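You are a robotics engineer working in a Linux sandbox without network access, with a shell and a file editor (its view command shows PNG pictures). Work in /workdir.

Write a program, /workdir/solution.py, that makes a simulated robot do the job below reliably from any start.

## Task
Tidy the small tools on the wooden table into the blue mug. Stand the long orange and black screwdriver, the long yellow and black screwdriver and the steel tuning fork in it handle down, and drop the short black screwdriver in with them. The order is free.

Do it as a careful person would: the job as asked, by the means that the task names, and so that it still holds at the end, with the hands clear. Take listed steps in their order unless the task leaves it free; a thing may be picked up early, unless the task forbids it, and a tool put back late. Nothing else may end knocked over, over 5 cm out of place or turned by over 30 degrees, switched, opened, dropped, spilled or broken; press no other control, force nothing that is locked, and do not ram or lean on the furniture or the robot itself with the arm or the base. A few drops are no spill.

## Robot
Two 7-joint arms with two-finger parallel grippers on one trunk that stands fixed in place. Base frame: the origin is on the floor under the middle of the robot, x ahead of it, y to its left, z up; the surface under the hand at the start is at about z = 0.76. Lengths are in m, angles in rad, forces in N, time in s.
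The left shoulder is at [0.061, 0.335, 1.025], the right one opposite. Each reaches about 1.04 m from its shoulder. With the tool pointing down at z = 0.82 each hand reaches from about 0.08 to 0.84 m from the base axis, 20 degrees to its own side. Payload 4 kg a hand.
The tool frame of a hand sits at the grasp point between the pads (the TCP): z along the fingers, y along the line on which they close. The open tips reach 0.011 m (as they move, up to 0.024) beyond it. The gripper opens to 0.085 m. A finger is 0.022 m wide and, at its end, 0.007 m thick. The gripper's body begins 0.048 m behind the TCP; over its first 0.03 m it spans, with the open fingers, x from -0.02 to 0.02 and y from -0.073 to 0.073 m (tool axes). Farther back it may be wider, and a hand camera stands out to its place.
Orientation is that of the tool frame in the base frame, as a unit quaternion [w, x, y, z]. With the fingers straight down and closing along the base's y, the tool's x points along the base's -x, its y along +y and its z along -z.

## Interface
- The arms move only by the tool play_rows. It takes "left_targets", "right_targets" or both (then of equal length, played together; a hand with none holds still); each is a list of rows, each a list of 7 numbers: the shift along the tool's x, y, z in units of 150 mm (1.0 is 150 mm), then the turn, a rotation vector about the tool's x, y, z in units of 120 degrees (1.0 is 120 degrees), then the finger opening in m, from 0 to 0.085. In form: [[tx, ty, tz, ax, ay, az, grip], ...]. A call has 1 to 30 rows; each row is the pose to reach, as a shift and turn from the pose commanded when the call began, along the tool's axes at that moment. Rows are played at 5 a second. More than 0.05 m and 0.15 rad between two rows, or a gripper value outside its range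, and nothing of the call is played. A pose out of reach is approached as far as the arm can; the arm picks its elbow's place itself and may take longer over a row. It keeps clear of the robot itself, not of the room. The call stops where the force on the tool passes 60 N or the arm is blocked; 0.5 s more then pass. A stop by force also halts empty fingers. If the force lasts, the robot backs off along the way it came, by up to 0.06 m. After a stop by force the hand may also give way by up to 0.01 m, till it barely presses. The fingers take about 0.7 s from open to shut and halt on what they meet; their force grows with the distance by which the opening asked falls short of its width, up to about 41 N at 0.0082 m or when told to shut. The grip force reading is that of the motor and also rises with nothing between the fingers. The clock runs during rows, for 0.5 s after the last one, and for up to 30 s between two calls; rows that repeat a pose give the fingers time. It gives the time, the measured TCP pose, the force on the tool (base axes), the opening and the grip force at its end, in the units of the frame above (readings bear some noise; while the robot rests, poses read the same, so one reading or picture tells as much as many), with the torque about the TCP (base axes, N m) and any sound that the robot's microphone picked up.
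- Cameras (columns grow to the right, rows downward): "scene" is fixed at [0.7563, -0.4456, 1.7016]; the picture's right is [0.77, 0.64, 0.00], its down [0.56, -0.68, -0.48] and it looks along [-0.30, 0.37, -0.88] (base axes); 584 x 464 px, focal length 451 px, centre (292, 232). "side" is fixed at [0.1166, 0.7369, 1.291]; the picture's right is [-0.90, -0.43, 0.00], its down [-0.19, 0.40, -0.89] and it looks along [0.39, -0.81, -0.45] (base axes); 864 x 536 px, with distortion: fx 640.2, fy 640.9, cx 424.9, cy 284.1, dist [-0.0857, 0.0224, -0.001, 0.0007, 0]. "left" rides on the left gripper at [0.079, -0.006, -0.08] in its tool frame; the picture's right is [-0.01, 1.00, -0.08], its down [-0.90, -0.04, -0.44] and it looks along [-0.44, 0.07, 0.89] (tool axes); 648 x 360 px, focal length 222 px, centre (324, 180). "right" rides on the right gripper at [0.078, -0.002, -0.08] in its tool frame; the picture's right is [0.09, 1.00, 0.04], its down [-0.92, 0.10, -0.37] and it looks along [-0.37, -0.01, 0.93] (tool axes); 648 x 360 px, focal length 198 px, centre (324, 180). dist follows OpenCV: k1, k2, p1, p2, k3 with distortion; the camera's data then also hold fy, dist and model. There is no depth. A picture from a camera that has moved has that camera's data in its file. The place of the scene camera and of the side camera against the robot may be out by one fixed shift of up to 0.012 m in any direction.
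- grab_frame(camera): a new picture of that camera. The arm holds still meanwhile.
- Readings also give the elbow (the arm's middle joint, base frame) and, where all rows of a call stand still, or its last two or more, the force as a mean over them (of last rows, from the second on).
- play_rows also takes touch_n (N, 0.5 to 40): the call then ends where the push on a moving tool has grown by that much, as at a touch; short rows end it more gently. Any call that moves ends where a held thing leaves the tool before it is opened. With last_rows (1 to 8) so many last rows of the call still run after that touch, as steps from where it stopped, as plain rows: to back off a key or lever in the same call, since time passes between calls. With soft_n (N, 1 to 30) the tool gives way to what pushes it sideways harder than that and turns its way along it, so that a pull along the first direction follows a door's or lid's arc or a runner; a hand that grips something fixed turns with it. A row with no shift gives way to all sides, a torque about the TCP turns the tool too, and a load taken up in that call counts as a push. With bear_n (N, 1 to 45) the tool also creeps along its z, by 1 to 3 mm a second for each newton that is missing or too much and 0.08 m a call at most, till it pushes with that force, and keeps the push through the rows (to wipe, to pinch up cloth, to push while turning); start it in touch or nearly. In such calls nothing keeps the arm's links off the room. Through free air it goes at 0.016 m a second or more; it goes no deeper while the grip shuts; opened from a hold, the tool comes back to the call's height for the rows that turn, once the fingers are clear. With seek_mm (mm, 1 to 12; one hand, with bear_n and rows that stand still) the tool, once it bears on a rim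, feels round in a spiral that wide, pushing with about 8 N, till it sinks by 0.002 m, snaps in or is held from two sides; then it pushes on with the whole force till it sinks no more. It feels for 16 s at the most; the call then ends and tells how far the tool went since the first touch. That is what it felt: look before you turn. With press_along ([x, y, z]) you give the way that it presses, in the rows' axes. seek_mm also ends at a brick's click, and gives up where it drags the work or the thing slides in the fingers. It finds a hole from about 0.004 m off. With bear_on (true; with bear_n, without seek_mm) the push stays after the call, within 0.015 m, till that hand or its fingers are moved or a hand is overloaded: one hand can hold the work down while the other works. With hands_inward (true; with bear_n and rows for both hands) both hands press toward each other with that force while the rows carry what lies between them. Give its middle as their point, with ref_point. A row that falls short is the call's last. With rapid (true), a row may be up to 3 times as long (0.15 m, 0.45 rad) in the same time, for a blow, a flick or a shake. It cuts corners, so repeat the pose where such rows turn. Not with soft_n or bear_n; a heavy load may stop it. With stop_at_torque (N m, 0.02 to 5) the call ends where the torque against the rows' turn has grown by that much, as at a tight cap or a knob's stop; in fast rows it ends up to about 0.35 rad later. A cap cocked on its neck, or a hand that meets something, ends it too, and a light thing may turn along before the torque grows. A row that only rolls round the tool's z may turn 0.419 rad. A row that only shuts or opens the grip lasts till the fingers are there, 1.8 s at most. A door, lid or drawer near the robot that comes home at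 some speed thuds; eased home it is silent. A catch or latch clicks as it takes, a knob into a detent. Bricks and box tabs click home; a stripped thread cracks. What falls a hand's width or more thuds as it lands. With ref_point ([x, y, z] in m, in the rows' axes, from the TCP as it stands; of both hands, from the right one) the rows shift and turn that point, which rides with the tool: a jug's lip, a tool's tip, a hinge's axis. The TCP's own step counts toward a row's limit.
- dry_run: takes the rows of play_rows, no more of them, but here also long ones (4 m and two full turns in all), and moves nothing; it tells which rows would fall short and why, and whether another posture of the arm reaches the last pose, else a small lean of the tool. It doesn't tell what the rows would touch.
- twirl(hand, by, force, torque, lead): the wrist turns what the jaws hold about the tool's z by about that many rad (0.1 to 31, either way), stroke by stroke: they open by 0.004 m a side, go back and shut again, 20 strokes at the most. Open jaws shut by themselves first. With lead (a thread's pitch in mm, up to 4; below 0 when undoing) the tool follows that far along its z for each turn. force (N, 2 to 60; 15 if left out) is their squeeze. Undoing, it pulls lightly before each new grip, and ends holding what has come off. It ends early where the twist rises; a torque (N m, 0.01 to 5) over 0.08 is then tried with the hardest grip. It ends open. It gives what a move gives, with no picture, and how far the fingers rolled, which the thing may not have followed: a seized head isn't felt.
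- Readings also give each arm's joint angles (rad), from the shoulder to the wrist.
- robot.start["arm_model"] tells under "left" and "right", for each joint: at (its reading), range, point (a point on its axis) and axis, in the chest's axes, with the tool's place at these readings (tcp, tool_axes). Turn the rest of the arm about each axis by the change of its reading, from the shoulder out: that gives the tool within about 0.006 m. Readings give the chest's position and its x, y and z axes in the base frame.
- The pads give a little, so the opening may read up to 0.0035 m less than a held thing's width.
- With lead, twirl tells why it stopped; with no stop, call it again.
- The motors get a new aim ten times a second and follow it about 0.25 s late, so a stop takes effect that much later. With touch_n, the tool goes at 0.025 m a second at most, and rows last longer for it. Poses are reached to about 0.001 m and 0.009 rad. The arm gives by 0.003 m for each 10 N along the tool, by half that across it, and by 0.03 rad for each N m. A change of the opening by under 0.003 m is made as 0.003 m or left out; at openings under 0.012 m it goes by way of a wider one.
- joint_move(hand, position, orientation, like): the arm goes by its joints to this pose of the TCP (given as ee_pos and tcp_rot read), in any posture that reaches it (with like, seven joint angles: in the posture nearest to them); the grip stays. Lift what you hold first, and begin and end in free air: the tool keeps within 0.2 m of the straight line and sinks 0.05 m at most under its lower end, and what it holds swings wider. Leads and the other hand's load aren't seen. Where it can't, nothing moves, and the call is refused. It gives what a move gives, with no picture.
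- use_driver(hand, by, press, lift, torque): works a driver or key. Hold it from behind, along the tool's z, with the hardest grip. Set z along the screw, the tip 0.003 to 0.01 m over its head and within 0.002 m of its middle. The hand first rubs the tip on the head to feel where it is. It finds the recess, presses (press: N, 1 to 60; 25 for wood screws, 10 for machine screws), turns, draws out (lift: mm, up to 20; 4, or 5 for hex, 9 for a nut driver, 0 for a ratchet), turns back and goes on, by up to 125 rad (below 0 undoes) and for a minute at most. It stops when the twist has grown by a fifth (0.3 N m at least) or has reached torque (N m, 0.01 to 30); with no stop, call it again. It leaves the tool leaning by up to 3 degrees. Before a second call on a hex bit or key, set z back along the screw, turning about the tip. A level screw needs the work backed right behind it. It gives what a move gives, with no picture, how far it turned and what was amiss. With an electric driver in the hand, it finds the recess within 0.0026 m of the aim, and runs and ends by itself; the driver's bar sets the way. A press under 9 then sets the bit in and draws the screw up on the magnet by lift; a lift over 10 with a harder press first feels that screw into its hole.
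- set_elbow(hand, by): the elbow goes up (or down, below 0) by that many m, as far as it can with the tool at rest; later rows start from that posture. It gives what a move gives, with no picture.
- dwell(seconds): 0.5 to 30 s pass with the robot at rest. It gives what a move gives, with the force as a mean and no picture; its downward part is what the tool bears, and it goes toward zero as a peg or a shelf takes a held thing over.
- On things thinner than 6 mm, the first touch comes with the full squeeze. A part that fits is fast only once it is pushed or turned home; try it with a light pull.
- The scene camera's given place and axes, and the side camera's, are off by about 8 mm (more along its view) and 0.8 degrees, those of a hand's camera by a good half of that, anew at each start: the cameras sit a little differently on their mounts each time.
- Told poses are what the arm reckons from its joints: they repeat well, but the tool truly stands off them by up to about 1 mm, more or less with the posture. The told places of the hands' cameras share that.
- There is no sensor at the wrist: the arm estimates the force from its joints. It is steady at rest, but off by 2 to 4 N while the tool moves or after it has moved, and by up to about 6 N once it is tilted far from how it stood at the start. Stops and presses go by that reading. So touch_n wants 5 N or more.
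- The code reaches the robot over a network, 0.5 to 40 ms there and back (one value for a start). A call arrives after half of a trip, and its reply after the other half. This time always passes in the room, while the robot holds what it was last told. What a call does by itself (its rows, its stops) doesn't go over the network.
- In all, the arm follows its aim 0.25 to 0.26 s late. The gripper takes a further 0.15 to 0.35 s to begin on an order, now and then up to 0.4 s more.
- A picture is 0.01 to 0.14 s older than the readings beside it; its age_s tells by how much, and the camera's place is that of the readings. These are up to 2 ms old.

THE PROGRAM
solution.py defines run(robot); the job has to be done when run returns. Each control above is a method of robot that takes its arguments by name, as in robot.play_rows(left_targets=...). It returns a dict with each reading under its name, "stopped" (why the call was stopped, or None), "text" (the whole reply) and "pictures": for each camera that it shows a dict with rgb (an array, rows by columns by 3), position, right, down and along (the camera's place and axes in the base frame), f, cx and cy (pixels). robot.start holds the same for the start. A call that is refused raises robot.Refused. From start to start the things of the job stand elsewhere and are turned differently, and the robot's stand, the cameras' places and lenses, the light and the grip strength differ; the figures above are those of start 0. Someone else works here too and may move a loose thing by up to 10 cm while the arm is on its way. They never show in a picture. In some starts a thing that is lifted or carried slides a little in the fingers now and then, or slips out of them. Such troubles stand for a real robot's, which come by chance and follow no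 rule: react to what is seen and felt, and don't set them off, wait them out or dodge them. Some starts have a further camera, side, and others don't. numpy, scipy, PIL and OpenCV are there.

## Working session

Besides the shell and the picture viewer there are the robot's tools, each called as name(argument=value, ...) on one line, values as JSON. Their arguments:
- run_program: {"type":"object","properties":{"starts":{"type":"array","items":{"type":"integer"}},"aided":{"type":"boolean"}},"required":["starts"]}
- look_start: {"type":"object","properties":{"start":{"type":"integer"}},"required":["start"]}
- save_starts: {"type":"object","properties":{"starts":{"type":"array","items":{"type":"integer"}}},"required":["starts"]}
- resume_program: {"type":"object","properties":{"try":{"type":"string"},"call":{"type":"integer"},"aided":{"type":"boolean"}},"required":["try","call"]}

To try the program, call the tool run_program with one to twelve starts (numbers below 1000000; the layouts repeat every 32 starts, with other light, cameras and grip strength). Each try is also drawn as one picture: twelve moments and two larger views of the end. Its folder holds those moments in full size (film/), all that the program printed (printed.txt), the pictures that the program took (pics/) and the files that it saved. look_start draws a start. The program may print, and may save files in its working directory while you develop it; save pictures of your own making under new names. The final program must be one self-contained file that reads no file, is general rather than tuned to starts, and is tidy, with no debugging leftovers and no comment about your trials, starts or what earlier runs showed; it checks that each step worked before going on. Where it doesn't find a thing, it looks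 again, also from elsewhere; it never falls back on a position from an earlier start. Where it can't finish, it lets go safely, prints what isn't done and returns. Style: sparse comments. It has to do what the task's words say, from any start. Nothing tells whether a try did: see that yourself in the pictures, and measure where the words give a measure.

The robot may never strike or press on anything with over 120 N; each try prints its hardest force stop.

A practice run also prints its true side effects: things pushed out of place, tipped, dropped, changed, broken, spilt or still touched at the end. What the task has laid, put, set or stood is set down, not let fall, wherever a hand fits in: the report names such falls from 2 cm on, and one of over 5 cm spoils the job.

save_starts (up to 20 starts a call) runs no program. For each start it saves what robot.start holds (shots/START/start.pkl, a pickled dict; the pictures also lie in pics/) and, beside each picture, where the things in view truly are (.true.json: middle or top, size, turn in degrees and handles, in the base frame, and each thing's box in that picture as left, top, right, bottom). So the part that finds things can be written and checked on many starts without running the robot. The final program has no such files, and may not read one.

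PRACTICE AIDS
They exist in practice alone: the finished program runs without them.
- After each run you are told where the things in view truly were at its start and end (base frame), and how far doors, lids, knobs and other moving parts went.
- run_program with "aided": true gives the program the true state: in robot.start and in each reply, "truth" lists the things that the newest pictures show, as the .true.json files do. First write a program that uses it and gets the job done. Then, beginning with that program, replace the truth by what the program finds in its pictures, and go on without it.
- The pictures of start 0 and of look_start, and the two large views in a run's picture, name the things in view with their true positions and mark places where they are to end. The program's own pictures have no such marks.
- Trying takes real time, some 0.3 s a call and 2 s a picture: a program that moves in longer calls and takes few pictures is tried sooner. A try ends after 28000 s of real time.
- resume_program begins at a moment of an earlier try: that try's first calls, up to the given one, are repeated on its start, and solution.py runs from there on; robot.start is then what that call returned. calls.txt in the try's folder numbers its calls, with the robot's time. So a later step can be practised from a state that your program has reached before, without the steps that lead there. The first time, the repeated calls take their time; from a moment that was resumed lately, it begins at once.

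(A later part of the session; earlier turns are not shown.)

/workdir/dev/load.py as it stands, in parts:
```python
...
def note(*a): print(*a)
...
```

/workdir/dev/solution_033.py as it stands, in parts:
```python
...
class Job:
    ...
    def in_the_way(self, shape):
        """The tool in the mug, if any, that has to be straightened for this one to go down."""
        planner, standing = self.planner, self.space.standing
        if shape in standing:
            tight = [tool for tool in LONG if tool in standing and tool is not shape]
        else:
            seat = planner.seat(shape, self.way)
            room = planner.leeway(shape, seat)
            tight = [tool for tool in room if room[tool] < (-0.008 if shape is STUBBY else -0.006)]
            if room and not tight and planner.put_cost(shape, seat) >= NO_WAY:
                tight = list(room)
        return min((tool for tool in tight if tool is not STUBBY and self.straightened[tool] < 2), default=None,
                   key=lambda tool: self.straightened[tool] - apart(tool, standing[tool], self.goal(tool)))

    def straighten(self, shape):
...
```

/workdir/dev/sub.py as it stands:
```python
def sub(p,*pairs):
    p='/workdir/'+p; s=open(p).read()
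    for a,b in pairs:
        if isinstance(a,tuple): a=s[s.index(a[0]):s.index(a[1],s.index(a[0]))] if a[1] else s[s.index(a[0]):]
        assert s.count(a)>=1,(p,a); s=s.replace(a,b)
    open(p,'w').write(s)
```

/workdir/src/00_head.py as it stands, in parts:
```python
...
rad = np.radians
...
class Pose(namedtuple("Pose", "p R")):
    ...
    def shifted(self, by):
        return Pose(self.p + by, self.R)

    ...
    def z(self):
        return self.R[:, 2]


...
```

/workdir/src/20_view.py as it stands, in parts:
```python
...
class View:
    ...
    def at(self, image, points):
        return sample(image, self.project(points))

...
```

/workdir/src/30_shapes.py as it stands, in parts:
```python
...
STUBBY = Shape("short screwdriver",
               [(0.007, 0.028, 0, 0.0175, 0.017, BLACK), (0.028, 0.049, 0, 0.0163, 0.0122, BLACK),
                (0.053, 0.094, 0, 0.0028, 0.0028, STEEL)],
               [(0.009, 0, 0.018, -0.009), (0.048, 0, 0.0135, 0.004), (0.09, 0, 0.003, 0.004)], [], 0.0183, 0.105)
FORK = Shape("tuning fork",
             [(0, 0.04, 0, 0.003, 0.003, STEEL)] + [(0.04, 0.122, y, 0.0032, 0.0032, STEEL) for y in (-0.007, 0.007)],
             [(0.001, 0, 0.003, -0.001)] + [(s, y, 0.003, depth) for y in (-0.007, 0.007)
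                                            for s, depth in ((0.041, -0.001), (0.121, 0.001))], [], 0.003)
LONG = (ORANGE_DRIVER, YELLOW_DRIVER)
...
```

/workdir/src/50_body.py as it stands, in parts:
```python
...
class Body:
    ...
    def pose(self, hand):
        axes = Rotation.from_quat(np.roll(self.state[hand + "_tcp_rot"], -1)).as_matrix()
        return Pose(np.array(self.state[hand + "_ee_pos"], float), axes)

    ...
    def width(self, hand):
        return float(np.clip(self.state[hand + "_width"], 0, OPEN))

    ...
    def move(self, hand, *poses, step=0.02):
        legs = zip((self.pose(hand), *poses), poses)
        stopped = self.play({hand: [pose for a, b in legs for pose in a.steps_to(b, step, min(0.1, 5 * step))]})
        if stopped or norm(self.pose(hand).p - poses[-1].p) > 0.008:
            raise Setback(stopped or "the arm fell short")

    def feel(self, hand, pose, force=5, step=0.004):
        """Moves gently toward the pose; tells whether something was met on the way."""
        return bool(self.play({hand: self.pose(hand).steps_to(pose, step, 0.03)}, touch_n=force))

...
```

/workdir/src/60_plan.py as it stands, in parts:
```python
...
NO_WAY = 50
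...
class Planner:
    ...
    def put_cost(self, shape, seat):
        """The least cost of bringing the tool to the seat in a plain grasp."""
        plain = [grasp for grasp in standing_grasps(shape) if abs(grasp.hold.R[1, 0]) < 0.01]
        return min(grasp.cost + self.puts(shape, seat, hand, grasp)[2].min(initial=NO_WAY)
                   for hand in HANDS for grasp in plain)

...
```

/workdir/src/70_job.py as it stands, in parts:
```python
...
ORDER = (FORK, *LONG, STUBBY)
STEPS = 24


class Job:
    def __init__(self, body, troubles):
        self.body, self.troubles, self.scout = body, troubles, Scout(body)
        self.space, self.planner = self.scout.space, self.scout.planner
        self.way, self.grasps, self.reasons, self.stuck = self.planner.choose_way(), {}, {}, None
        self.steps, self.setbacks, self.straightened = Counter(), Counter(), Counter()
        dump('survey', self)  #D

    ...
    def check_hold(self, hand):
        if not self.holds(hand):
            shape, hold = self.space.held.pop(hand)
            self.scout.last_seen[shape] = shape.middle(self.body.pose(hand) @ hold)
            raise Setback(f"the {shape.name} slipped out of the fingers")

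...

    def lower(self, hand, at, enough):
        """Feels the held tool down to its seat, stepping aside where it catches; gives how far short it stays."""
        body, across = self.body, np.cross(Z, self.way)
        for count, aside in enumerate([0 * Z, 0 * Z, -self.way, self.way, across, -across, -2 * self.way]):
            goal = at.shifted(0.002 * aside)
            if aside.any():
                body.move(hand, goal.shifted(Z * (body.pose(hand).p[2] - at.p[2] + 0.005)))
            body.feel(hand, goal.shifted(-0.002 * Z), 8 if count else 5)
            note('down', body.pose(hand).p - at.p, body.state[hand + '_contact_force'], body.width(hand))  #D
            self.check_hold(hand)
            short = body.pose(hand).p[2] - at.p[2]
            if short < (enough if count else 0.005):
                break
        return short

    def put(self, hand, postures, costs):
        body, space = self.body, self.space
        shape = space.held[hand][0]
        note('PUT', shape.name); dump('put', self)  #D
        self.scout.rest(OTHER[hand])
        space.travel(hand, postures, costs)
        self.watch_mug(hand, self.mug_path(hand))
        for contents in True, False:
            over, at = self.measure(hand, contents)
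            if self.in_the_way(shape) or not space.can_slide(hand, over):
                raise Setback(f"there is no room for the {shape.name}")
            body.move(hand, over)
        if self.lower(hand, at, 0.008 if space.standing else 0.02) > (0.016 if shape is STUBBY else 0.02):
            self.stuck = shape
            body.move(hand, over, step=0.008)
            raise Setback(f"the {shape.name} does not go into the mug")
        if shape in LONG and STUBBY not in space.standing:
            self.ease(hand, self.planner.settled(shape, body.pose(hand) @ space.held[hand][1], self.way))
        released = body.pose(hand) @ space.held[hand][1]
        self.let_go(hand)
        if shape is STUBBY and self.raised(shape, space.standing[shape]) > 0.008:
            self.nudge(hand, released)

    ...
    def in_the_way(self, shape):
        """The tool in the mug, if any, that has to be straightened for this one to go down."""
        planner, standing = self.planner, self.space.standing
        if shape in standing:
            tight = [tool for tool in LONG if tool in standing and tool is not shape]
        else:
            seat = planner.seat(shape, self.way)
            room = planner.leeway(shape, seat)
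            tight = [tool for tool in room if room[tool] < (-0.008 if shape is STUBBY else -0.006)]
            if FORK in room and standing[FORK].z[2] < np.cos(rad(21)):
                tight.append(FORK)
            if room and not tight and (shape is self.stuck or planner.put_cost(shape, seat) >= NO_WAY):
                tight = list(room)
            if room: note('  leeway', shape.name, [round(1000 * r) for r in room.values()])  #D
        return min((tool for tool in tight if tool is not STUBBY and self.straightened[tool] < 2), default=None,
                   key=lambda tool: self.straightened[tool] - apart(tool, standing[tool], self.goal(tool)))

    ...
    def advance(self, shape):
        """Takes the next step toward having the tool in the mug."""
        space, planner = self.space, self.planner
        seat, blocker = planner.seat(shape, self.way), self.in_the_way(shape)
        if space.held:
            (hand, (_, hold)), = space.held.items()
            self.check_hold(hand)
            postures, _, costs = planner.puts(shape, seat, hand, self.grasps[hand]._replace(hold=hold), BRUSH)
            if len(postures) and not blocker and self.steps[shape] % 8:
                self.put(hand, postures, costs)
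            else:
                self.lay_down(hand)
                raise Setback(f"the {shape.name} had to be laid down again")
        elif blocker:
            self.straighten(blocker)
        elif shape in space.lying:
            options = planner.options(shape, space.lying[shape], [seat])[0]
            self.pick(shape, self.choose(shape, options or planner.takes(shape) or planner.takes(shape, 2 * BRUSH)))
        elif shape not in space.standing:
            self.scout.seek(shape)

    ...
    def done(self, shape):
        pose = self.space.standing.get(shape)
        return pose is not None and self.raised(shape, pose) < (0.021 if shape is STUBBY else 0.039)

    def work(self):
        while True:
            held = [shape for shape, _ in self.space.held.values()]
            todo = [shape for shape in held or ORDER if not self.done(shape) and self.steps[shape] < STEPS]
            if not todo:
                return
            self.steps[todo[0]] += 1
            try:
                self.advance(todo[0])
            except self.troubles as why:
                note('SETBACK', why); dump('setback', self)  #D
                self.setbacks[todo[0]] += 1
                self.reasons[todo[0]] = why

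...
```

```bash
cd /workdir && cat src/00_head.py src/30_shapes.py
```

```text
"""Stands two long screwdrivers and a tuning fork in the blue mug and adds the short screwdriver."""
import itertools
from collections import Counter, namedtuple
from contextlib import suppress

import cv2
import numpy as np
from scipy import ndimage
from scipy.spatial.distance import cdist
from scipy.spatial.transform import Rotation

HANDS = ("left", "right")
OTHER = {"left": "right", "right": "left"}
SIDE = {"left": 1, "right": -1}
X, Y, Z = np.eye(3)
OPEN = 0.085
RNG = np.random.default_rng(0)
norm = np.linalg.norm
rad = np.radians


class Setback(Exception):
    """A step did not work."""


def unit(v):
    return v / (norm(v, axis=-1, keepdims=True) + 1e-12)


def dot(a, b):
    return (a * b).sum(-1)


def wrap(angle):
    return (angle + np.pi) % (2 * np.pi) - np.pi


def heading(angle):
    return np.stack([np.cos(angle), np.sin(angle), np.zeros_like(angle)], -1)


def bearing(v):
    return np.arctan2(v[..., 1], v[..., 0])


def level(v):
    return v * [1, 1, 0]


def batches(points):
    return np.array_split(points.reshape(-1, 3), 1 + points.size // 30000)


def rot(vector):
    return Rotation.from_rotvec(vector).as_matrix()


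def rotvec(matrix):
    return Rotation.from_matrix(matrix).as_rotvec()


def frame(z, x):
    """Axes with the given z, and x as near to the given x as can be."""
    z = unit(z)
    x = unit(x - z * dot(x, z)[..., None])
    return np.stack([x, np.cross(z, x), z], -1)


class Pose(namedtuple("Pose", "p R")):
    def __matmul__(self, other):
        return Pose(self.p + self.R @ other.p, self.R @ other.R)

    def __call__(self, points):
        return self.p + points @ self.R.T

    def inverse(self):
        return Pose(-self.R.T @ self.p, self.R.T)

    def shifted(self, by):
        return Pose(self.p + by, self.R)

    def turned(self, by, about):
        return Pose(about + rot(by) @ (self.p - about), rot(by) @ self.R)

    def steps_to(self, other, shift, turn):
        way, swing = other.p - self.p, rotvec(self.R.T @ other.R)
        n = max(1, int(np.ceil(max(norm(way) / shift, norm(swing) / turn))))
        return [Pose(self.p + way * k / n, self.R @ rot(swing * k / n)) for k in range(1, n + 1)]

    @property
    def z(self):
        return self.R[:, 2]


STILL = Pose(np.zeros(3), np.eye(3))
# ---------------------------------------------------------------- the things


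class Shape:
    """A thing in its own frame: the origin at its butt, z along it; lying on the table, x is up.

    rods: (from, to, y, radius from, radius to, kind); ends: (middle, y, radius, signed depth);
    rings: (place, radius, half the visible arc in degrees); rest, droop: how its axis lies on a table.
    """

    def __init__(self, name, rods, ends, rings, rest=0.0, droop=0.0):
        self.name, self.ends, self.rings, self.rest, self.droop = name, ends, rings, rest, droop
        self.length = max(rod[1] for rod in rods)
        stations = []
        for part, (start, stop, y, first, last, kind) in enumerate(rods):
            count = int(np.ceil((stop - start) / 0.007))
            stations += [(0, y, start + (stop - start) * t, first + (last - first) * t, kind, part)
                         for t in (np.arange(count) + 0.5) / count]
        stations = np.array(stations)
        self.balls, (self.kinds, self.parts) = stations[:, :4], stations[:, 4:].T.astype(int)

    def outline(self, eye):
        """Points and normals of the edges seen from the eye, and the spots of the surface that face it."""
        facing = unit(level(eye))
        across = np.cross(Z, facing)
        middles, radii = self.balls[:, :3], self.balls[:, 3:]
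        points = [middles + radii * across, middles - radii * across]
        normals = [np.tile(across, (2 * len(radii), 1))]
        for place, y, radius, depth in self.ends:
            onward = np.sign(depth) * unit(np.cross(eye - place * Z, across))
            ways = heading(rad(np.linspace(-55, 55, 8 if radius > 0.005 else 3)))[:, :2] @ [onward, across]
            points.append([0, y, place] + ways * [radius, radius, abs(depth)])
            normals.append(unit(ways / [radius, radius, abs(depth)]))
        for place, radius, arc in self.rings:
            ways = heading(rad(np.linspace(-arc, arc, 2 + int(radius * arc * 7))))[:, :2] @ [facing, across]
            points.append(place * Z + radius * ways)
            normals.append(unit(np.cross(np.cross(Z, ways), eye - points[-1])))
        return np.vstack(points), np.vstack(normals), middles + radii * facing

    def placed(self, pose):
        return np.c_[pose(self.balls[:, :3]), self.balls[:, 3]]

    def middle(self, pose):
        return pose(Z * self.length / 2)

    def lying(self, middle, way, table):
        way = unit(level(way))
        butt = level(middle - way * self.length / 2) + Z * (table + self.rest)
        return Pose(butt, frame(way - Z * self.droop, Z))


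def long_driver(name, colour, length):
    rods = [(0.008, 0.017, 0, 0.0158, 0.0168, colour), (0.017, 0.055, 0, 0.0167, 0.0162, BLACK),
            (0.055, 0.08, 0, 0.0162, 0.013, BLACK), (0.08, 0.1, 0, 0.0133, 0.014, colour),
            (0.106, length, 0, 0.0028, 0.0028, STEEL)]
    ends = [(0.012, 0, 0.0165, -0.012), (0.097, 0, 0.014, 0.008), (length - 0.004, 0, 0.003, 0.004)]
    return Shape(name, rods, ends, [(0.017, 0.0165, 55), (0.08, 0.013, 55)], 0.0172, 0.054)


MUG_RADIUS, MUG_BORE, MUG_HEIGHT, MUG_FLOOR = 0.039, 0.0345, 0.095, 0.006
MUG = Shape("mug", [(0.006, 0.091, 0, MUG_RADIUS - 0.0025, MUG_RADIUS - 0.0005, BLUE)], [],
            [(0.002, MUG_RADIUS - 0.003, 70), (MUG_HEIGHT - 0.0005, MUG_RADIUS - 0.0005, 176)])
ORANGE_DRIVER = long_driver("orange screwdriver", ORANGE, 0.205)
YELLOW_DRIVER = long_driver("yellow screwdriver", YELLOW, 0.215)
STUBBY = Shape("short screwdriver",
               [(0.007, 0.028, 0, 0.0175, 0.017, BLACK), (0.028, 0.049, 0, 0.0163, 0.0122, BLACK),
                (0.053, 0.094, 0, 0.0028, 0.0028, STEEL)],
               [(0.009, 0, 0.018, -0.009), (0.048, 0, 0.0135, 0.004), (0.09, 0, 0.003, 0.004)], [], 0.0183, 0.105)
FORK = Shape("tuning fork",
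             [(0, 0.04, 0, 0.003, 0.003, STEEL)] + [(0.04, 0.122, y, 0.0032, 0.0032, STEEL) for y in (-0.007, 0.007)],
             [(0.001, 0, 0.003, -0.001)] + [(s, y, 0.003, depth) for y in (-0.007, 0.007)
                                            for s, depth in ((0.041, -0.001), (0.121, 0.001))], [], 0.003)
LONG = (ORANGE_DRIVER, YELLOW_DRIVER)
TOOLS = (*LONG, STUBBY, FORK)

Fit = namedtuple("Fit", "pose quality seen")


def behind_mug(eye, points, mug):
    """Whether the mug's wall stands between the eye and each point."""
    start, way = points - mug, eye - points
    a, b = dot(level(way), way), dot(level(start), way)
    room = b * b - a * (dot(level(start), start) - MUG_RADIUS ** 2)
    t = (-b + np.sqrt(np.maximum(room, 0)) * np.array([[-1], [1]])) / a
    return (room > 0) & ((t > 0) & (t < 1) & (start[:, 2] + t * way[:, 2] < MUG_HEIGHT + 0.003)).any(0)


def screen(mug, balls):
    """A test of which points the mug or the balls hide from an eye."""
    def hidden(eye, points):
        rays, centres = unit(points - eye), balls[:, :3] - eye
        along = rays @ centres.T
        hit = (dot(centres, centres) - along ** 2 < balls[:, 3] ** 2) & (along < norm(points - eye, axis=1)[:, None])
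        return hit.any(1) | (mug is not None and behind_mug(eye, points, mug))
    return hidden


def likeness(shape, views, pose, shifts, spins, fine, hidden):
    """How well the pictures show the shape at each small move from the pose, and how much of it they see."""
    total, seen = np.zeros(len(shifts)), 0.0
    for view in views:
        points, normals, spots = shape.outline(pose.inverse()(view.pose.p))
        local, n = np.vstack([points, spots]), len(points)
        weight = view.at(view.clear, pose(local)) / len(local)
        weight *= min(1.0, view.f[0] / norm(view.pose.p - shape.middle(pose)) / 1000) ** 2
        if hidden:
            weight *= ~hidden(view.pose.p, pose(local))
        if not weight.any():
            continue
        angle = 2 * bearing(view.project(pose(points + 1e-3 * normals)) - view.project(pose(points)))
        uv = view.project(pose(local @ spins.transpose(0, 2, 1) + shifts[:, None]))
        total += 2 * dot(sample(view.edges[fine], uv[:, :n]), heading(angle)[:, :2]) @ weight[:n]
        total += sample(view.kinds, uv[:, n:])[:, np.arange(len(spots)), shape.kinds] @ weight[n:]
        seen += weight.sum()
    return total / (seen + 1e-6), seen


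def fit(shape, views, guess, spread, pivot=None, hidden=None, penalty=None, crowd=150):
    """The pose near the guess that the pictures show; spread: three shifts and three turns in its own axes."""
    pivot = Z * (shape.length / 2 if pivot is None else pivot)

    def moves(x):
        spins = rot(x[:, 3:] * spread[3:])
        return x[:, :3] * spread[:3] + pivot - spins @ pivot, spins

    best, root = np.zeros((1, 6)), np.eye(6)
    for turn in range(13):
        x = np.vstack([best, best.mean(0) + RNG.normal(size=(crowd * (3 if turn < 2 else 1), 6)) @ root.T])
        shifts, spins = moves(x)
        pose = guess @ Pose(shifts[0], spins[0])
        quality, seen = likeness(shape, views, pose, (shifts - shifts[0]) @ spins[0], spins[0].T @ spins,
                                 turn > 3, hidden)
        if penalty:
            quality -= penalty(guess(shifts), guess.R @ spins)
        order = np.argsort(0.003 * dot(x, x) - quality)[:crowd // 7]
        best = x[order]
        root = np.linalg.cholesky(0.25 * root @ root.T + 0.9 * np.cov(best.T))
    return Fit(guess @ Pose(shifts[order[0]], spins[order[0]]), quality[order[0]], seen)


def evidence(found):
    return (found.quality - 0.35) * np.sqrt(found.seen)


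def best_of(fits):
    return max(filter(None, fits), key=evidence, default=None)


def fit_lying(shape, views, guess, hidden):
    spread = [0.0004, 0.005, 0.005, 0.012 / shape.length, 0.003, 0]
    first = fit(shape, views, guess, spread, None, hidden)
    # A tool's shadow looks much like the tool, so try to both sides as well.
    tip = first.pose(Z * shape.length)
    sides = [first.pose.turned(Z * sign * 0.02 / shape.length, tip) for sign in (1, -1)]
    return best_of([first] + [fit(shape, views, side, spread, None, hidden) for side in sides if first.quality < 0.7])


def fit_propped(shape, views, flat, hidden):
    """The better of a flat fit and those in which one end of the tool rests on something."""
    def sunk(p, R):
        heights = p[:, 2:] + R[:, 2] @ shape.balls[:, :3].T
        return 20 * np.maximum(0, shape.placed(flat.pose)[:, 2] - heights).max(1)

    spread = [0.003, 0.006, 0.005, 0.015 / shape.length, 0.012 / shape.length, 0]
    guesses = (flat.pose.turned(sign * 0.02 / shape.length * flat.pose.R[:, 1], flat.pose(Z * end))
               for sign, end in ((1, 0), (-1, shape.length)))
    propped = best_of(fit(shape, views, guess, spread, None, hidden, sunk, 300) for guess in guesses)
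    return propped if propped.quality > flat.quality + 0.12 else flat


def fit_mug(views, place, hidden=None):
    return fit(MUG, views, STILL.shifted(place), [0.004, 0.004, 0.0004, 0, 0, 0], None, hidden)


def consensus(views, points, mug=None):
    """The mean rating of the points over the pictures that see them, and the weight of those."""
    ratings, seen = [], []
    for part in batches(points):
        total, weights = 0, 1e-3
        for view in views:
            offset, uv = view.pose.p - part, view.project(part)
            weight = np.minimum(1, (view.f[0] / 1000) ** 2 * abs(offset[:, 2]) / norm(offset, axis=1) ** 3)
            if mug is not None:
                weight *= ~behind_mug(view.pose.p, part, mug)
            total += weight[:, None] * sample(view.kinds, uv)
            weights += weight * sample(view.clear, uv)
        ratings.append(np.float32(total / weights[:, None]))
        seen.append(weights)
    return np.vstack(ratings).reshape(*points.shape[:-1], -1), np.hstack(seen).reshape(points.shape[:-1])


def peaks(scores, places, count, apart):
    """The indices of the best few scores at distinct places."""
    scores = scores.copy()
    while count and scores.size and scores.max() > 0:
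        best, count = scores.argmax(), count - 1
        yield best
        scores[(norm(places - places[best], axis=1) < apart) | (scores < 0.35 * scores[best])] = 0
```

```bash
cd /workdir && cat src/40_room.py src/50_body.py
```

```text
# ---------------------------------------------------------------- the table and what is on it

AREA = ((0.08, 1.14), (-0.62, 0.62))


class Table:
    """The table top; its frame's x points from the robot to the wall."""

    def __init__(self, views):
        self.z = table_height(views)
        grid = plane((0.05, 1.25), (-0.8, 1.0), self.z, 0.005)
        kinds, seen = consensus(views, grid)
        patches, _ = ndimage.label(ndimage.binary_opening((kinds[..., WOOD] > 0.6) & (seen > 0.1), iterations=3))
        if not patches.any():
            raise Setback("the table was not found")
        top = patches == np.bincount(patches[patches > 0]).argmax()
        rise = np.gradient(kinds[..., WOOD], axis=0) * (ndimage.binary_dilation(top, iterations=8) & (seen > 0.1))
        options = []
        for yaw in rad(np.arange(-25, 25, 0.25)):
            depth = grid @ heading(yaw)
            profile, marks = np.histogram(depth, 700, (0, 1.4), weights=rise)
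            profile = ndimage.gaussian_filter1d(profile, 2)
            front, back = (profile * (abs(marks[1:] - edge) < 0.05) for edge in np.percentile(depth[top], [0.5, 99.5]))
            options.append((front.max() - back.min(), yaw, marks[front.argmax()], marks[back.argmin()]))
        _, yaw, near, far = max(options)
        self.axes = turns(Z, yaw)[:, :2]
        right, left = np.percentile(grid[top] @ self.axes[:, 1], [0.3, 99.7])
        self.low, self.high = np.array([near, right]), np.array([far, left + 0.3])

    def inside(self, points):
        """How far the points lie within the table's edges."""
        flat = points @ self.axes
        return np.minimum(flat - self.low, self.high - flat).min(-1)

    def inward(self, points, margin):
        """The shift that takes the points that far from the edges over which a thing could fall."""
        return np.maximum(0, self.low + margin - points @ self.axes) @ self.axes.T


def find_mug(views, table):
    feet = plane(*AREA, table.z, 0.005).reshape(-1, 3)
    feet = feet[table.inside(feet) > 0]
    contrast, seen = 0, 0.5
    for view in views:
        facing = unit(level(view.pose.p - feet))
        across = np.cross(Z, facing)
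        wall = [feet + MUG_RADIUS * (np.cos(a) * facing + np.sin(a) * across) + Z * z
                for a in (-0.8, 0, 0.8) for z in (0.015, 0.08)]
        beside = [feet + 0.05 * (Z + across), feet + 0.05 * (Z - across), feet + Z * MUG_HEIGHT, feet + 0.05 * facing]
        uv = view.project(np.array(wall + beside))
        blue, weight = sample(view.kinds[..., BLUE], uv), sample(view.clear, uv).min(0)
        contrast, seen = contrast + weight * (blue[:6].mean(0) - blue[6:].mean(0)), seen + weight
    fits = [fit_mug(views, feet[i]) for i in peaks(contrast / seen - 0.25, feet, 3, 0.015)]
    return max(fits, key=lambda found: found.quality * min(1, found.seen / 0.3), default=None)


def handle_balls(mug, way):
    bow = np.array([(0.048, 0.078), (0.063, 0.072), (0.072, 0.058), (0.07, 0.041), (0.061, 0.028), (0.047, 0.021)])
    return np.c_[mug + bow @ [way, Z], np.full(len(bow), 0.01)]


def find_handle(views, mug):
    ways = heading(rad(np.arange(0, 360, 4)))
    kinds = consensus(views, np.array([handle_balls(mug, way)[:, :3] for way in ways]))[0]
    rating = (kinds[..., BLUE] - 0.5 * kinds[..., WOOD]).mean(1)
    return ways[ndimage.gaussian_filter1d(rating, 1, mode="wrap").argmax()]


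def ball_gaps(points, balls):
    """The distance from each point to the nearest of the balls."""
    gaps = [(cdist(part, balls[:, :3]) - balls[:, 3]).min(1, initial=1.0) for part in batches(points)]
    return np.hstack(gaps).reshape(points.shape[:-1])


def find_tool(shape, views, table, mug, others, hint=None):
    """Searches the table top for a tool that lies clear of the mug and the others."""
    taken = np.vstack([others, MUG.placed(STILL.shifted(mug))])
    step = 0.002
    grid = plane(*AREA, table.z, step)
    on_table, near = table.inside(grid) > 0.003, table.inside(grid) > -0.25 * shape.length
    layers, seen = {}, np.zeros(near.shape)
    for thick in set(shape.balls[:, 3] > 0.01):
        place = shape.balls[(shape.balls[:, 3] > 0.01) == thick, 2].mean()
        layers[thick] = np.zeros((*on_table.shape, PLAIN + 1), np.float32)
        layers[thick][near], seen[near] = consensus(views, grid[near] + Z * (shape.rest - shape.droop * place), mug)
        layers[thick][~on_table, BLACK:STEEL + 1] *= 0.25
    main, thin = layers[shape is not FORK], layers[False]
    backing = np.maximum(thin[..., PLAIN], thin[..., WOOD] * (shape is not FORK))
    around = np.where(table.inside(grid) > 0.012, backing, 0.7)
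    likely = ((main[..., shape.kinds[0]] > 0.3) & (blur(around, 8) > 0.2))[::2, ::2]
    seeds, odds = grid[::2, ::2][likely], ramp(seen[::2, ::2][likely], -0.05, 0.3)
    odds *= ball_gaps(seeds, taken) > 0.002
    if hint is not None:
        odds *= 1 + ramp(norm(level(seeds - hint), axis=1), 0.3, 0.15)
    groups = [(shape.balls[shape.parts == part, 1:3], layers[ball[3] > 0.01][..., kind])
              for part, (ball, kind) in dict(zip(shape.parts, zip(shape.balls, shape.kinds))).items()]
    rim = abs(shape.balls[:, 1]) + 1.2 * shape.balls[:, 3] + 0.009
    groups += [(np.c_[sign * rim, shape.balls[:, 2]][::2], around) for sign in (1, -1)]
    groups += [(np.array([[0, -0.012], [0, shape.length + 0.012]]), around)]
    lead, ways = groups[0][0][:, 1].mean(), heading(rad(np.arange(0, 360, 3)))
    groups = [(spots, blur(rating, 0.7)) for spots, rating in groups]
    pixels, scores = np.float32((seeds - grid[0, 0])[:, None, 1::-1] / step), []
    for way in ways:
        score = np.float32(odds * (table.inside(seeds + way * (shape.length / 2 - lead)) > 0.004))
        for spots, rating in groups:
            offsets = (spots - [0, lead]) @ [np.cross(Z, way), way]
            score *= 0.1 + 0.9 * sample(rating, pixels + np.float32(offsets[:, 1::-1] / step)).mean(1)
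        scores.append(score)
    ways, scores = ways[np.argmax(scores, 0)], np.max(scores, 0)
    middles = seeds + ways * (shape.length / 2 - lead)

    def fits_in(pose):
        return (ball_gaps(shape.placed(pose)[:, :3], taken) > 0.002).mean() > 0.8

    def fitted(guess):
        found = fit_lying(shape, views, guess, screen(mug, others))
        if found.quality < 0.7 and (shape in LONG or ball_gaps(shape.placed(guess)[:, :3], others).min() < 0.01):
            return fit_propped(shape, views, found, screen(mug, others))
        return found

    guesses = ((shape.lying(middles[i], ways[i], table.z), scores[i])
               for i in peaks(scores, np.c_[middles, 0.03 * ways], 30, 0.02))
    fits = list(itertools.islice(((fitted(guess), score) for guess, score in guesses if fits_in(guess)), 6))
    note('  candidates', shape.name, [(round(f.quality, 2), round(f.seen, 1), round(s, 2), fits_in(f.pose), round(f.pose.z[2] + shape.droop, 2)) for f, s in fits])  #D
    return max(((found, score) for found, score in fits if fits_in(found.pose)),
               key=lambda pair: pair[0].quality * pair[1] ** 0.1, default=[None])[0]


class Clutter:
    """What else stands on the table: the space over it through which no picture shows bare wood."""

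    STEP, HEIGHT, SLAB = 0.01, 0.17, 0.02

    def __init__(self, views, table, mug, known):
        base = plane((0.05, 1.2), (-0.75, 0.9), table.z + self.STEP / 2, self.STEP)
        kinds, raised = (consensus(views, base + Z * z, mug)[0] for z in (0, 0.055))
        covered = (kinds[..., WOOD] < 0.35) & (table.inside(base) > 0.012) & (ball_gaps(base, known) > 0.012)
        covered = ndimage.binary_closing(covered & (norm(level(base - mug), axis=2) > 0.075))
        lumps, count = ndimage.label(ndimage.binary_opening(covered, np.ones((3, 3))))
        self.flat, self.tall, self.block = np.zeros((3, *lumps.shape), bool)
        for lump in (lumps == label for label in range(1, count + 1)):
            area = lump.sum() * self.STEP ** 2
            corner = lump & (base @ table.axes[:, 0] > table.high[0] - 0.26) & (base[..., 1] > 0.1)
            if corner.sum() * self.STEP ** 2 > 0.012:
                # Little is seen behind and beyond a box at the wall, so that counts as taken.
                self.block |= ndimage.binary_erosion(corner, iterations=4).cumsum(0).cumsum(1) > 0
                self.tall |= ndimage.binary_dilation(self.block, iterations=8)
            elif 0.015 < area < 0.06 and kinds[lump, BLACK].mean() > 0.7:
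                self.flat |= lump
                continue
            if area > 0.01 or kinds[lump, YELLOW].mean() > 0.15:
                brass = ndimage.binary_dilation(lump, iterations=14) & (raised[..., ORANGE:YELLOW + 1].sum(2) > 0.4)
                self.tall |= ndimage.binary_dilation(lump | brass & (raised[..., WOOD] < 0.2), iterations=4)
        self.table, self.cells = table, base[:, :, None] + Z * np.arange(0, self.HEIGHT, self.STEP)[:, None]
        self.wood, self.seen = np.zeros((2, *self.cells[self.tall].shape[:2]))
        self.wood[norm(level(self.cells[self.tall] - mug), axis=2) < 0.06] = 9
        self.carve(views, known)

    def carve(self, views, known):
        cells = self.cells[self.tall]
        self.wood[ball_gaps(cells, known) < 0.012] = 9
        for view in views:
            uv, eye = view.project(cells), view.pose.p
            landing = eye + (cells - eye) * (eye[2] - self.table.z) / np.maximum(eye[2] - cells[..., 2:], 1e-3)
            bare = sample(cv2.erode(blur(unpack(view.kinds[..., WOOD]), 1), None), uv) ** 2
            self.wood += bare * (self.table.inside(landing) > 0)
            self.seen += sample(view.clear, uv) * (self.table.inside(landing) > 0)
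        solid = np.zeros((*self.tall.shape, 45), bool)
        solid[self.tall, :cells.shape[1]] = self.wood < np.clip(0.2 * self.seen, 0.5, 1.1)
        solid[self.block, :cells.shape[1]] = True
        solid[self.flat, :round(self.SLAB / self.STEP)] = True
        lumps, _ = ndimage.label(solid)
        solid &= np.isin(lumps, lumps[..., :2]) & (np.bincount(lumps.ravel()) > 30)[lumps]
        solid[0, 0, 0] = True
        self.room = ndimage.distance_transform_edt(~solid, self.STEP)

    def gaps(self, points):
        index = np.moveaxis((points - self.cells[0, 0, 0]) / self.STEP, -1, 0)
        return ndimage.map_coordinates(self.room, index, order=1, mode="nearest") - 0.7 * self.STEP
# ---------------------------------------------------------------- moving


class Body:
    """The robot's readings and plain moves."""

    def __init__(self, robot):
        self.robot, self.state = robot, robot.start
        chest = Pose(np.array(self.state["chest position"]), rot(rotvec(np.array(self.state["chest axes"]).T)))
        self.arms = {hand: Arm(self.state["arm_model"][hand], chest) for hand in HANDS}
        self.gap = dict.fromkeys(HANDS, OPEN)
        self.offsets, self.woods = {}, {}

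    def pose(self, hand):
        axes = Rotation.from_quat(np.roll(self.state[hand + "_tcp_rot"], -1)).as_matrix()
        return Pose(np.array(self.state[hand + "_ee_pos"], float), axes)

    def joints(self, hand):
        return np.array(self.state[hand + "_joint angles"], float)

    def width(self, hand):
        return float(np.clip(self.state[hand + "_width"], 0, OPEN))

    def balls(self, hand):
        shape = hand_balls(self.width(hand))
        centres, radii = self.arms[hand].balls(self.joints(hand)[None], shape)
        return np.c_[np.vstack([self.pose(hand)(shape[:, :3]), centres[0, -ARM_BALLS:]]), radii]

    def view(self, camera, picture=None):
        picture = picture or self.robot.grab_frame(camera=camera)["pictures"][camera]
        view = View(camera, picture, np.vstack([self.balls(hand) for hand in HANDS]), self.offsets.get(camera, STILL))
        if self.woods:
            view.sort_colours(self.woods[camera])
        return view

    def tune_cameras(self, views):
        """Learns from the pictures how each camera sits and how it shows the wood."""
        self.offsets = calibrate(views)
        for camera in self.offsets:
            self.woods[camera] = np.median(np.vstack([v.wood_samples() for v in views if v.camera == camera]), 0)
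        for view in views:
            view.correct(self.offsets[view.camera])
            view.sort_colours(self.woods[view.camera])

    def play(self, paths, **options):
        """Takes each hand through its poses; gives the reason if the robot stopped short."""
        for first in range(0, min(map(len, paths.values())), 30):
            rows = {}
            for hand, path in paths.items():
                steps = (self.pose(hand).inverse() @ pose for pose in path[first:first + 30])
                rows[hand + "_targets"] = [np.r_[p / 0.15, rotvec(R) / rad(120), self.gap[hand]].tolist()
                                           for p, R in steps]
            self.state = self.robot.play_rows(**rows, **options)
            if self.state["stopped"]:
                return self.state["stopped"]
        return None

    def move(self, hand, *poses, step=0.02):
        legs = zip((self.pose(hand), *poses), poses)
        stopped = self.play({hand: [pose for a, b in legs for pose in a.steps_to(b, step, min(0.1, 5 * step))]})
        if stopped or norm(self.pose(hand).p - poses[-1].p) > 0.008:
            raise Setback(stopped or "the arm fell short")

    def feel(self, hand, pose, force=5, step=0.004):
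        """Moves gently toward the pose; tells whether something was met on the way."""
        return bool(self.play({hand: self.pose(hand).steps_to(pose, step, 0.03)}, touch_n=force))

    def grip(self, hand, gap):
        self.gap[hand] = float(np.clip(gap, 0, OPEN))
        self.play({hand: [self.pose(hand)] * 2})

    def joint_move(self, hand, q):
        p, R = self.arms[hand].pose(q)
        try:
            self.state = self.robot.joint_move(hand=hand, position=p.tolist(), like=q.tolist(),
                                               orientation=np.roll(Rotation.from_matrix(R).as_quat(), 1).tolist())
        except self.robot.Refused:
            start = self.joints(hand)
            way = np.linspace(start, q, 2 + int(abs(q - start).sum() / 0.1))[1:]
            self.move(hand, *map(self.arms[hand].pose, way), step=0.04)
        if self.state["stopped"]:
            raise Setback(self.state["stopped"])


LEVERS = np.array([0.8, 0.8, 0.55, 0.55, 0.3, 0.35, 0.15])
BRUSH = np.array([0, 0, 0, 0.003])
PACE = np.array([1, 1, 1, 1, 0.6, 0.6, 0.35])


def effort(a, b):
    return norm((a - b) * PACE, axis=-1)


class Space:
    """Where everything is, and which ways the arms can take among it."""

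    def __init__(self, body, table, mug, handle):
        self.body, self.table, self.mug, self.handle = body, table, mug, handle
        self.lying, self.standing, self.held, self.clutter = {}, {}, {}, None
        self.trunk = np.array([(-0.05, 0, z, 0.04) for z in np.arange(0.75, 1.8, 0.05)]
                              + [(*arm.shoulder[:2], z, 0.06) for arm in body.arms.values() for z in (0.8, 0.87, 0.94)])

    def things(self, skip=None):
        tools = [shape.placed(pose) for shape, pose in {**self.lying, **self.standing}.items() if shape is not skip]
        return np.vstack([handle_balls(self.mug, self.handle), *tools])

    def screen(self, shape):
        """What may hide the shape from a camera."""
        held = [tool.placed(self.body.pose(hand) @ hold)
                for hand, (tool, hold) in self.held.items() if tool is not shape]
        return screen(None if shape is MUG else self.mug, np.vstack([self.things(shape), *held]))

    def gaps(self, points, skip=None):
        """The distance from each point to the nearest thing other than the table top and the robot."""
        flat, off = points @ self.table.axes, points - self.mug
        out, over = norm(off[..., :2], axis=-1) - MUG_RADIUS, off[..., 2] - MUG_HEIGHT
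        return np.min([self.table.high[0] - flat[..., 0], flat[..., 1] - self.table.low[1] + 0.35,
                       np.where((out > 0) & (over > 0), np.hypot(out, over), np.maximum(out, over)),
                       ball_gaps(points, self.things(skip)), self.clutter.gaps(points)], 0)

    def hand_room(self, poses, shape, skip=None):
        """The least room round the hand alone at these poses; its pads may touch the table."""
        centres = np.array([pose(shape[:, :3]) for pose in poses])
        above = centres[:, PAD_BALLS:, 2] - self.table.z - shape[PAD_BALLS:, 3]
        return min(above.min(), (self.gaps(centres, skip) - shape[:, 3]).min())

    def room(self, hand, q, shape, others, skip=None):
        """The least room round the whole arm in each posture; others: the balls of the other arm."""
        centres, radii = self.body.arms[hand].balls(q, shape)
        gaps = np.minimum(self.gaps(centres, skip), centres[..., 2] - self.table.z + 0.03 * (radii < 0.009))
        gaps = np.minimum(gaps, ball_gaps(centres, others) - 0.02) - radii
        gaps[:, -ARM_BALLS:] -= 0.02
        trunk = ball_gaps(centres[:, :-4], self.trunk) - radii[:-4] - 0.02
        own = norm(centres[:, :-ARM_BALLS, None] - centres[:, None, -6:], axis=3) - radii[:-ARM_BALLS, None] - 0.08
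        return np.min([gaps.min(1), trunk.min(1), own.min((1, 2)), 0.3 + centres[..., 0].min(1)], 0)

    def chains(self, hand, poses, shape, others, skip=None):
        """Postures from which the hand can go straight through the poses: first and last postures, and a cost."""
        arm, nothing = self.body.arms[hand], (np.empty((0, 7)), np.empty((0, 7)), np.empty(0))
        path = [poses[0]] + [pose for a, b in zip(poses, poses[1:]) for pose in a.steps_to(b, 0.02, 0.1)]
        if not all(map(arm.within_reach, poses)) or self.hand_room(path, shape, skip) < 0:
            return nothing
        first = q = arm.postures(path[0])
        cost = np.zeros(len(q))
        for pose in path[:-1:2] + path[-1:]:
            if not len(q):
                return nothing
            q, fine = arm.follow(q, pose)
            room = self.room(hand, q, shape, others, skip)
            cost = np.maximum(cost, arm.strain(q) + 2 * ramp(room, 0.015, 0) ** 2)
            first, q, cost = (a[fine & (room >= 0)] for a in (first, q, cost))
        return first, q, cost

    def load(self, hand):
        return [shape.placed(hold) for shape, hold in [self.held[hand]]] if hand in self.held else []

    def can_slide(self, hand, pose, gap=None, skip=None):
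        """Whether the hand and its load can go straight to a pose nearby."""
        body, q = self.body, self.body.joints(hand)[None]
        shape = np.vstack([hand_balls(body.width(hand) if gap is None else gap), *self.load(hand)]) - BRUSH
        for step in body.pose(hand).steps_to(pose, 0.01, 0.05):
            q = body.arms[hand].follow(q, step)[0]
            if min(body.arms[hand].slack(q).min(), self.hand_room([step], shape, skip)) < 0:
                return False
        return body.arms[hand].within_reach(pose)

    def low_routes(self, hand, goal):
        """Routes that keep the load low, first those from which it would fall most harmlessly."""
        arm, start, (shape, hold) = self.body.arms[hand], self.body.joints(hand), self.held[hand]
        ends = [arm.pose(q)(shape.middle(hold)) for q in (start, goal)]

        def arc(bulge, count):
            return np.linspace(*ends, count) + np.outer(np.sin(np.linspace(0, np.pi, count)), bulge)

        def risk(bulge):
            places = arc(bulge, 12)
            below = level(places) + Z * (self.table.z + 0.01)
            hazard = (ramp(self.gaps(below), 0.1, 0) + ramp(norm(below - self.mug, axis=1), 0.15, 0.05)
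                      + (norm(self.table.inward(below, 0.25), axis=1) / 0.15) ** 2)
            return ((0.5 + hazard) * (places[:, 2] - self.table.z)).mean() + 0.15 * norm(bulge)

        count = 3 + int(abs((goal - start) * PACE).max() / 0.45)
        sideways = np.linspace(-0.14, 0.14, 5)
        for bulge in sorted(itertools.product(sideways, sideways, (0.01, 0.06, 0.12)), key=risk):
            q = arm.steer(np.linspace(start, goal, count), shape.middle(hold), arc(bulge, count))
            if arm.slack(q[1:]).min() > 0.1:
                yield list(q)

    def route(self, hand, goal, detours):
        """Postures that lead to the goal clear of everything; a load stays low and over the table."""
        arm, start, others = self.body.arms[hand], self.body.joints(hand), self.body.balls(OTHER[hand])
        shape = np.vstack([hand_balls(self.body.width(hand)), *self.load(hand)])

        def room(q):
            p, R = arm.forward(q)[:2]
            spots = p[:, None] + shape[:, :3] @ R.transpose(0, 2, 1)
            least = np.minimum(self.room(hand, q, shape, others), (spots[..., 2] - shape[:, 3]).min(1) - self.table.z)
            if hand in self.held:
                load = p + R @ self.held[hand][0].middle(self.held[hand][1])
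                least = np.min([least, 0.4 * self.table.inside(load), self.table.z + 0.36 - load[:, 2]], 0)
            return least, spots[:, ::6]

        at_ends, end_spots = room(np.array([start, goal]))

        def free(q):
            least, spots = room(q)
            away = norm(spots[:, None] - end_spots, axis=3).max(2)
            return least > np.minimum(0.025, (at_ends - 0.002 + 0.12 * away).min(1))

        def joined(a, b):
            q = np.linspace(a, b, 3 + int(norm((b - a) * LEVERS) / 0.012))
            return free(q[2::5]).all() and free(q).all()

        def shortened(path):
            if len(path) < 3:
                return path
            last = next((k for k in range(len(path) - 1, 1, -1) if joined(path[0], path[k])), 1)
            return path[:1] + shortened(path[last:])

        for path in itertools.chain(self.low_routes(hand, goal) if hand in self.held else [], [[start, goal]]):
            if free(np.array(path)).all() and all(map(joined, path, path[1:])):
                if hand in self.held: note('  route', len(path), [((arm.pose(q)(self.held[hand][0].middle(self.held[hand][1])) - Z * self.table.z) * 100).round().astype(int).tolist() for q in path])  #D
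                return path[1:]
        if not detours:
            return None
        note('  DETOUR', hand, hand in self.held)  #D
        trees = [[start]], [[goal]]
        for width in np.repeat([0.15, 0.3, 0.5, 0.8], 2):
            vias = start + (goal - start) * RNG.uniform(size=(60, 1)) + width * RNG.normal(size=(60, 7)) / PACE
            vias = np.clip(vias, arm.low + 0.12, arm.high - 0.12)
            vias = vias[free(vias)]
            for via in vias[np.argsort(effort(start, vias) + effort(vias, goal))][:30]:
                nearest = [min(tree, key=lambda path: effort(path[-1], via)) for tree in trees]
                links = [joined(path[-1], via) for path in nearest]
                if all(links):
                    return shortened(nearest[0] + [via] + nearest[1][::-1])[1:]
                if any(links):
                    trees[links.index(True)].append(nearest[links.index(True)] + [via])
        return None

    def travel(self, hand, goals, costs):
        """Takes the arm to the handiest of the goal postures."""
        body = self.body
        for _ in range(3):
            order = np.argsort(costs + 0.5 * effort(body.joints(hand), goals))[:7:3]
            routes = (self.route(hand, goal, detours) for detours in (False, True) for goal in goals[order])
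            path = next(filter(None, routes), None)
            if path is None:
                break
            steps = [q for a, b in zip([body.joints(hand), *path], path)
                     for q in np.linspace(a, b, 2 + int(abs((b - a) * PACE).max() / 0.55))[1:]]
            for q in steps:
                body.joint_move(hand, q)
                if effort(body.joints(hand), q) > 0.15:
                    break
            if q is steps[-1]:
                return
        raise Setback("no clear way for the arm")
```

```bash
cd /workdir && python3 - <<'E'
exec(open('dev/sub.py').read())
sub('src/70_job.py',
("STEPS = 24\n","STEPS, JAMS = 24, 3\n"),
("self.steps, self.setbacks, self.straightened = Counter(), Counter(), Counter()",
 "self.steps, self.setbacks, self.jams, self.straightened = Counter(), Counter(), Counter(), Counter()"),
(("    def lower(self, hand, at, enough):","    def put("),
'''    def lower(self, hand, at):
        """Feels the held tool down to its seat, stepping aside where it catches; gives how far short it stays."""
        body, across = self.body, np.cross(Z, self.way)
        enough = 0.008 if self.space.standing else 0.02
        # Each step aside may drag the mug a little, so there are none once they have proved useless.
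        asides = [] if self.jams else [-self.way, self.way, across, -across]
        for count, aside in enumerate([0 * Z, 0 * Z, *asides]):
            goal = at.shifted(0.002 * aside)
            if aside.any():
                body.move(hand, goal.shifted(Z * (body.pose(hand).p[2] - at.p[2] + 0.005)))
            body.feel(hand, goal.shifted(-0.002 * Z), 8 if count else 5)
            note('down', body.pose(hand).p - at.p, body.state[hand + '_contact_force'], body.width(hand))  #D
            self.check_hold(hand)
            short = body.pose(hand).p[2] - at.p[2]
            if short < (enough if count else 0.005):
                break
        return short

'''),
("""        if self.lower(hand, at, 0.008 if space.standing else 0.02) > (0.016 if shape is STUBBY else 0.02):
            self.stuck = shape
""","""        if self.lower(hand, at) > (0.016 if shape is STUBBY else 0.035):
            self.jams[shape] += 1
            self.stuck = shape
"""),
("""            if FORK in room and standing[FORK].z[2] < np.cos(rad(21)):
                tight.append(FORK)
            if room and not tight and (shape is self.stuck or planner.put_cost(shape, seat) >= NO_WAY):
                tight = list(room)
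""","""            if room and not tight and planner.put_cost(shape, seat) >= NO_WAY:
                tight = list(room)
            if not tight and shape is self.stuck:
                tight = [tool for tool in room if tool in LONG]
"""),
("if len(postures) and not blocker and self.steps[shape] % 8:","if len(postures) and not blocker and self.steps[shape] % 8 and self.jams[shape] < JAMS:"),
("""            held = [shape for shape, _ in self.space.held.values()]
            todo = [shape for shape in held or ORDER if not self.done(shape) and self.steps[shape] < STEPS]
""","""            held = [shape for shape, _ in self.space.held.values()]
            left = [shape for shape in ORDER if not self.done(shape) and self.jams[shape] < JAMS]
            todo = [shape for shape in held or left if self.steps[shape] < STEPS]
"""))
E
grep -n "down" runs/0{29,35,36}*/printed.txt 2>/dev/null | head -5; ls | head -30; ls -d */ 
```

```text
runs/036_start53/printed.txt:1:Not done: the yellow screwdriver is not down in the mug (the yellow screwdriver had to be laid down again).
dev
pics
runs
shots
solution.py
src
start0
dev/
pics/
runs/
shots/
src/
start0/
```

```bash
cd /workdir && ls runs | tail -30; ls runs/036_start38; cat dev/hooks.py | head -60
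```

```text
029_start55
029_start56
029_start57
029_start58
029_start59
029_start60
029_start61
029_start62
029_start63
030_start58
031_start62
032_start62
033_start316
033_start317
033_start318
033_start319
033_start320
033_start321
033_start322
033_start323
033_start324
033_start325
033_start326
033_start327
034_start323
035_start323
036_start323
036_start38
036_start53
036_start59
calls.txt
checks.pkl
film
film.png
log.txt
pics
printed.txt
solution.py
states.pkl
views.pkl

import pickle, time, io, traceback
np.set_printoptions(precision=4, suppress=True, linewidth=250, legacy='1.25')
TN = {'orange screwdriver': 'cross screwdriver', 'yellow screwdriver': 'flat screwdriver', 'short screwdriver': 'stubby screwdriver', 'tuning fork': 'tuning fork', 'mug': 'mug'}
DEV = dict(truth={}, t=0, calls=0, n=0, log=None)
class Spy:
    def __init__(s, r):
        s.r, s.start, s.Refused = r, r.start, r.Refused; s.see(r.start)
    def see(s, o):
        t = o.get('truth') or []
        for x in (t['things'] if isinstance(t, dict) else t): DEV['truth'][x['name']] = x
        DEV['t'] = o.get('t', DEV['t'])
        for c, p in (o.get('pictures') or {}).items(): DEV.setdefault('ids', {})[id(p['rgb'])] = f"{DEV['calls']:03d}_{c}"
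    def __getattr__(s, name):
        def call(**kw):
            DEV['calls'] += 1
            try: o = getattr(s.r, name)(**kw)
            except s.Refused as e:
                note('REFUSED', name, str(e)[:150]); raise
            s.see(o)
            if o.get('stopped') and 'as much as was asked' not in o['stopped']: note('STOPPED', name, o['stopped'][:70], [(o[h + '_width'], o[h + '_finger_force'], o[h + '_ee_pos']) for h in HANDS])
            for l in o.get('text', '').split('\n'):
                if 'sound' in l.lower() or 'heard' in l.lower(): note('SOUND', l[:150])
            return o
        return call
def note(*a):
    if DEV['log'] is None: print(*a)
    else: print(f"[{DEV['calls']} {DEV['t']:.0f}s]", *a, file=DEV['log'], flush=True)
def true_mug():
    t = DEV['truth']['mug']; c = np.array(t['centre']) - 0.0178 * heading(rad(t['yaw'])); c[2] = t['foot_top_z'][0]; return c
def check(tag, job, shape, found, views, guess):
    out = [tag, shape.name[:6], 'q %.2f seen %.2f' % (found.quality, found.seen), 'd', (guess.inverse()(found.pose.p) * 1000).round().astype(int), np.degrees(rotvec(guess.R.T @ found.pose.R)).round().astype(int)]
    t = DEV['truth'].get(TN[shape.name])
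    if t:
        if shape is MUG: out += ['ERR', ((found.pose.p - true_mug()) * 1000).round(1)]
        elif shape is FORK: out += ['ERR', ((shape.middle(found.pose) - t['centre']) * 1000).round(1)]
        elif 'handles' in t: out += ['H', (found.pose.inverse()(np.array(t['handles'][0])) * 1000).round().astype(int)]
    if tag == 'standing': out += ['AT', ((found.pose(np.outer([.016, .09], Z)) - job.space.mug) @ frame(Z, DEV['job'].way) * 1000).round().astype(int).tolist()]
    DEV['n'] += 1; note(f"#{DEV['n']}", *out)
    if DEV['log']:
        with open('checks.pkl', 'ab') as f:
            pickle.dump(dict(n=DEV['n'], tag=tag, shape=shape.name, guess=tuple(guess), found=(tuple(found.pose), found.quality, found.seen), mug=job.space.mug, truth=dict(DEV['truth']),
                views=[v.ident for v in views], standing={s.name: tuple(p) for s, p in job.space.standing.items()}, hands={h: tuple(job.body.pose(h)) for h in HANDS}), f)
def report(job):
    T = DEV['truth']
    if 'mug' not in T: return
    m, R = true_mug(), frame(Z, job.way); out = ['  TRUE mug', ((m - DEV.setdefault('m0', m)) * 1000).round(), T['mug']['tilt']]
    f = lambda p: ((np.array(p) - m) @ R * 1000).round().astype(int)
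    for k, t in T.items():
        if k in TN.values() and k != 'mug' and norm(level(t['centre'] - m)) < 0.07:
            out += ['|', k[:4], *([f(t['handles'][0])] if 'handles' in t else []), f(t['centre']), t['tilt']]
    note(*out)
def dump(tag, job):
    job = DEV['job'] = job if hasattr(job, 'way') else DEV['job']
    s = job.space
    d = dict(tag=tag, state={k: v for k, v in job.body.state.items() if k != 'pictures'}, start={k: v for k, v in job.body.robot.start.items() if k != 'pictures'}, offsets={k: tuple(v) for k, v in job.body.offsets.items()}, woods=job.body.woods,
             mounts={k: tuple(v) for k, v in job.scout.mounts.items()}, table=s.table.__dict__, mug=s.mug, handle=s.handle, way=job.way, gap=dict(job.body.gap), calls=DEV['calls'],
             lying={k.name: tuple(v) for k, v in s.lying.items()}, standing={k.name: tuple(v) for k, v in s.standing.items()}, held={h: (k.name, tuple(v)) for h, (k, v) in s.held.items()},
             solid=np.packbits(s.clutter.room == 0, axis=2), corner=s.clutter.cells[0, 0, 0], truth=dict(DEV['truth']))
    if DEV['log']:
```

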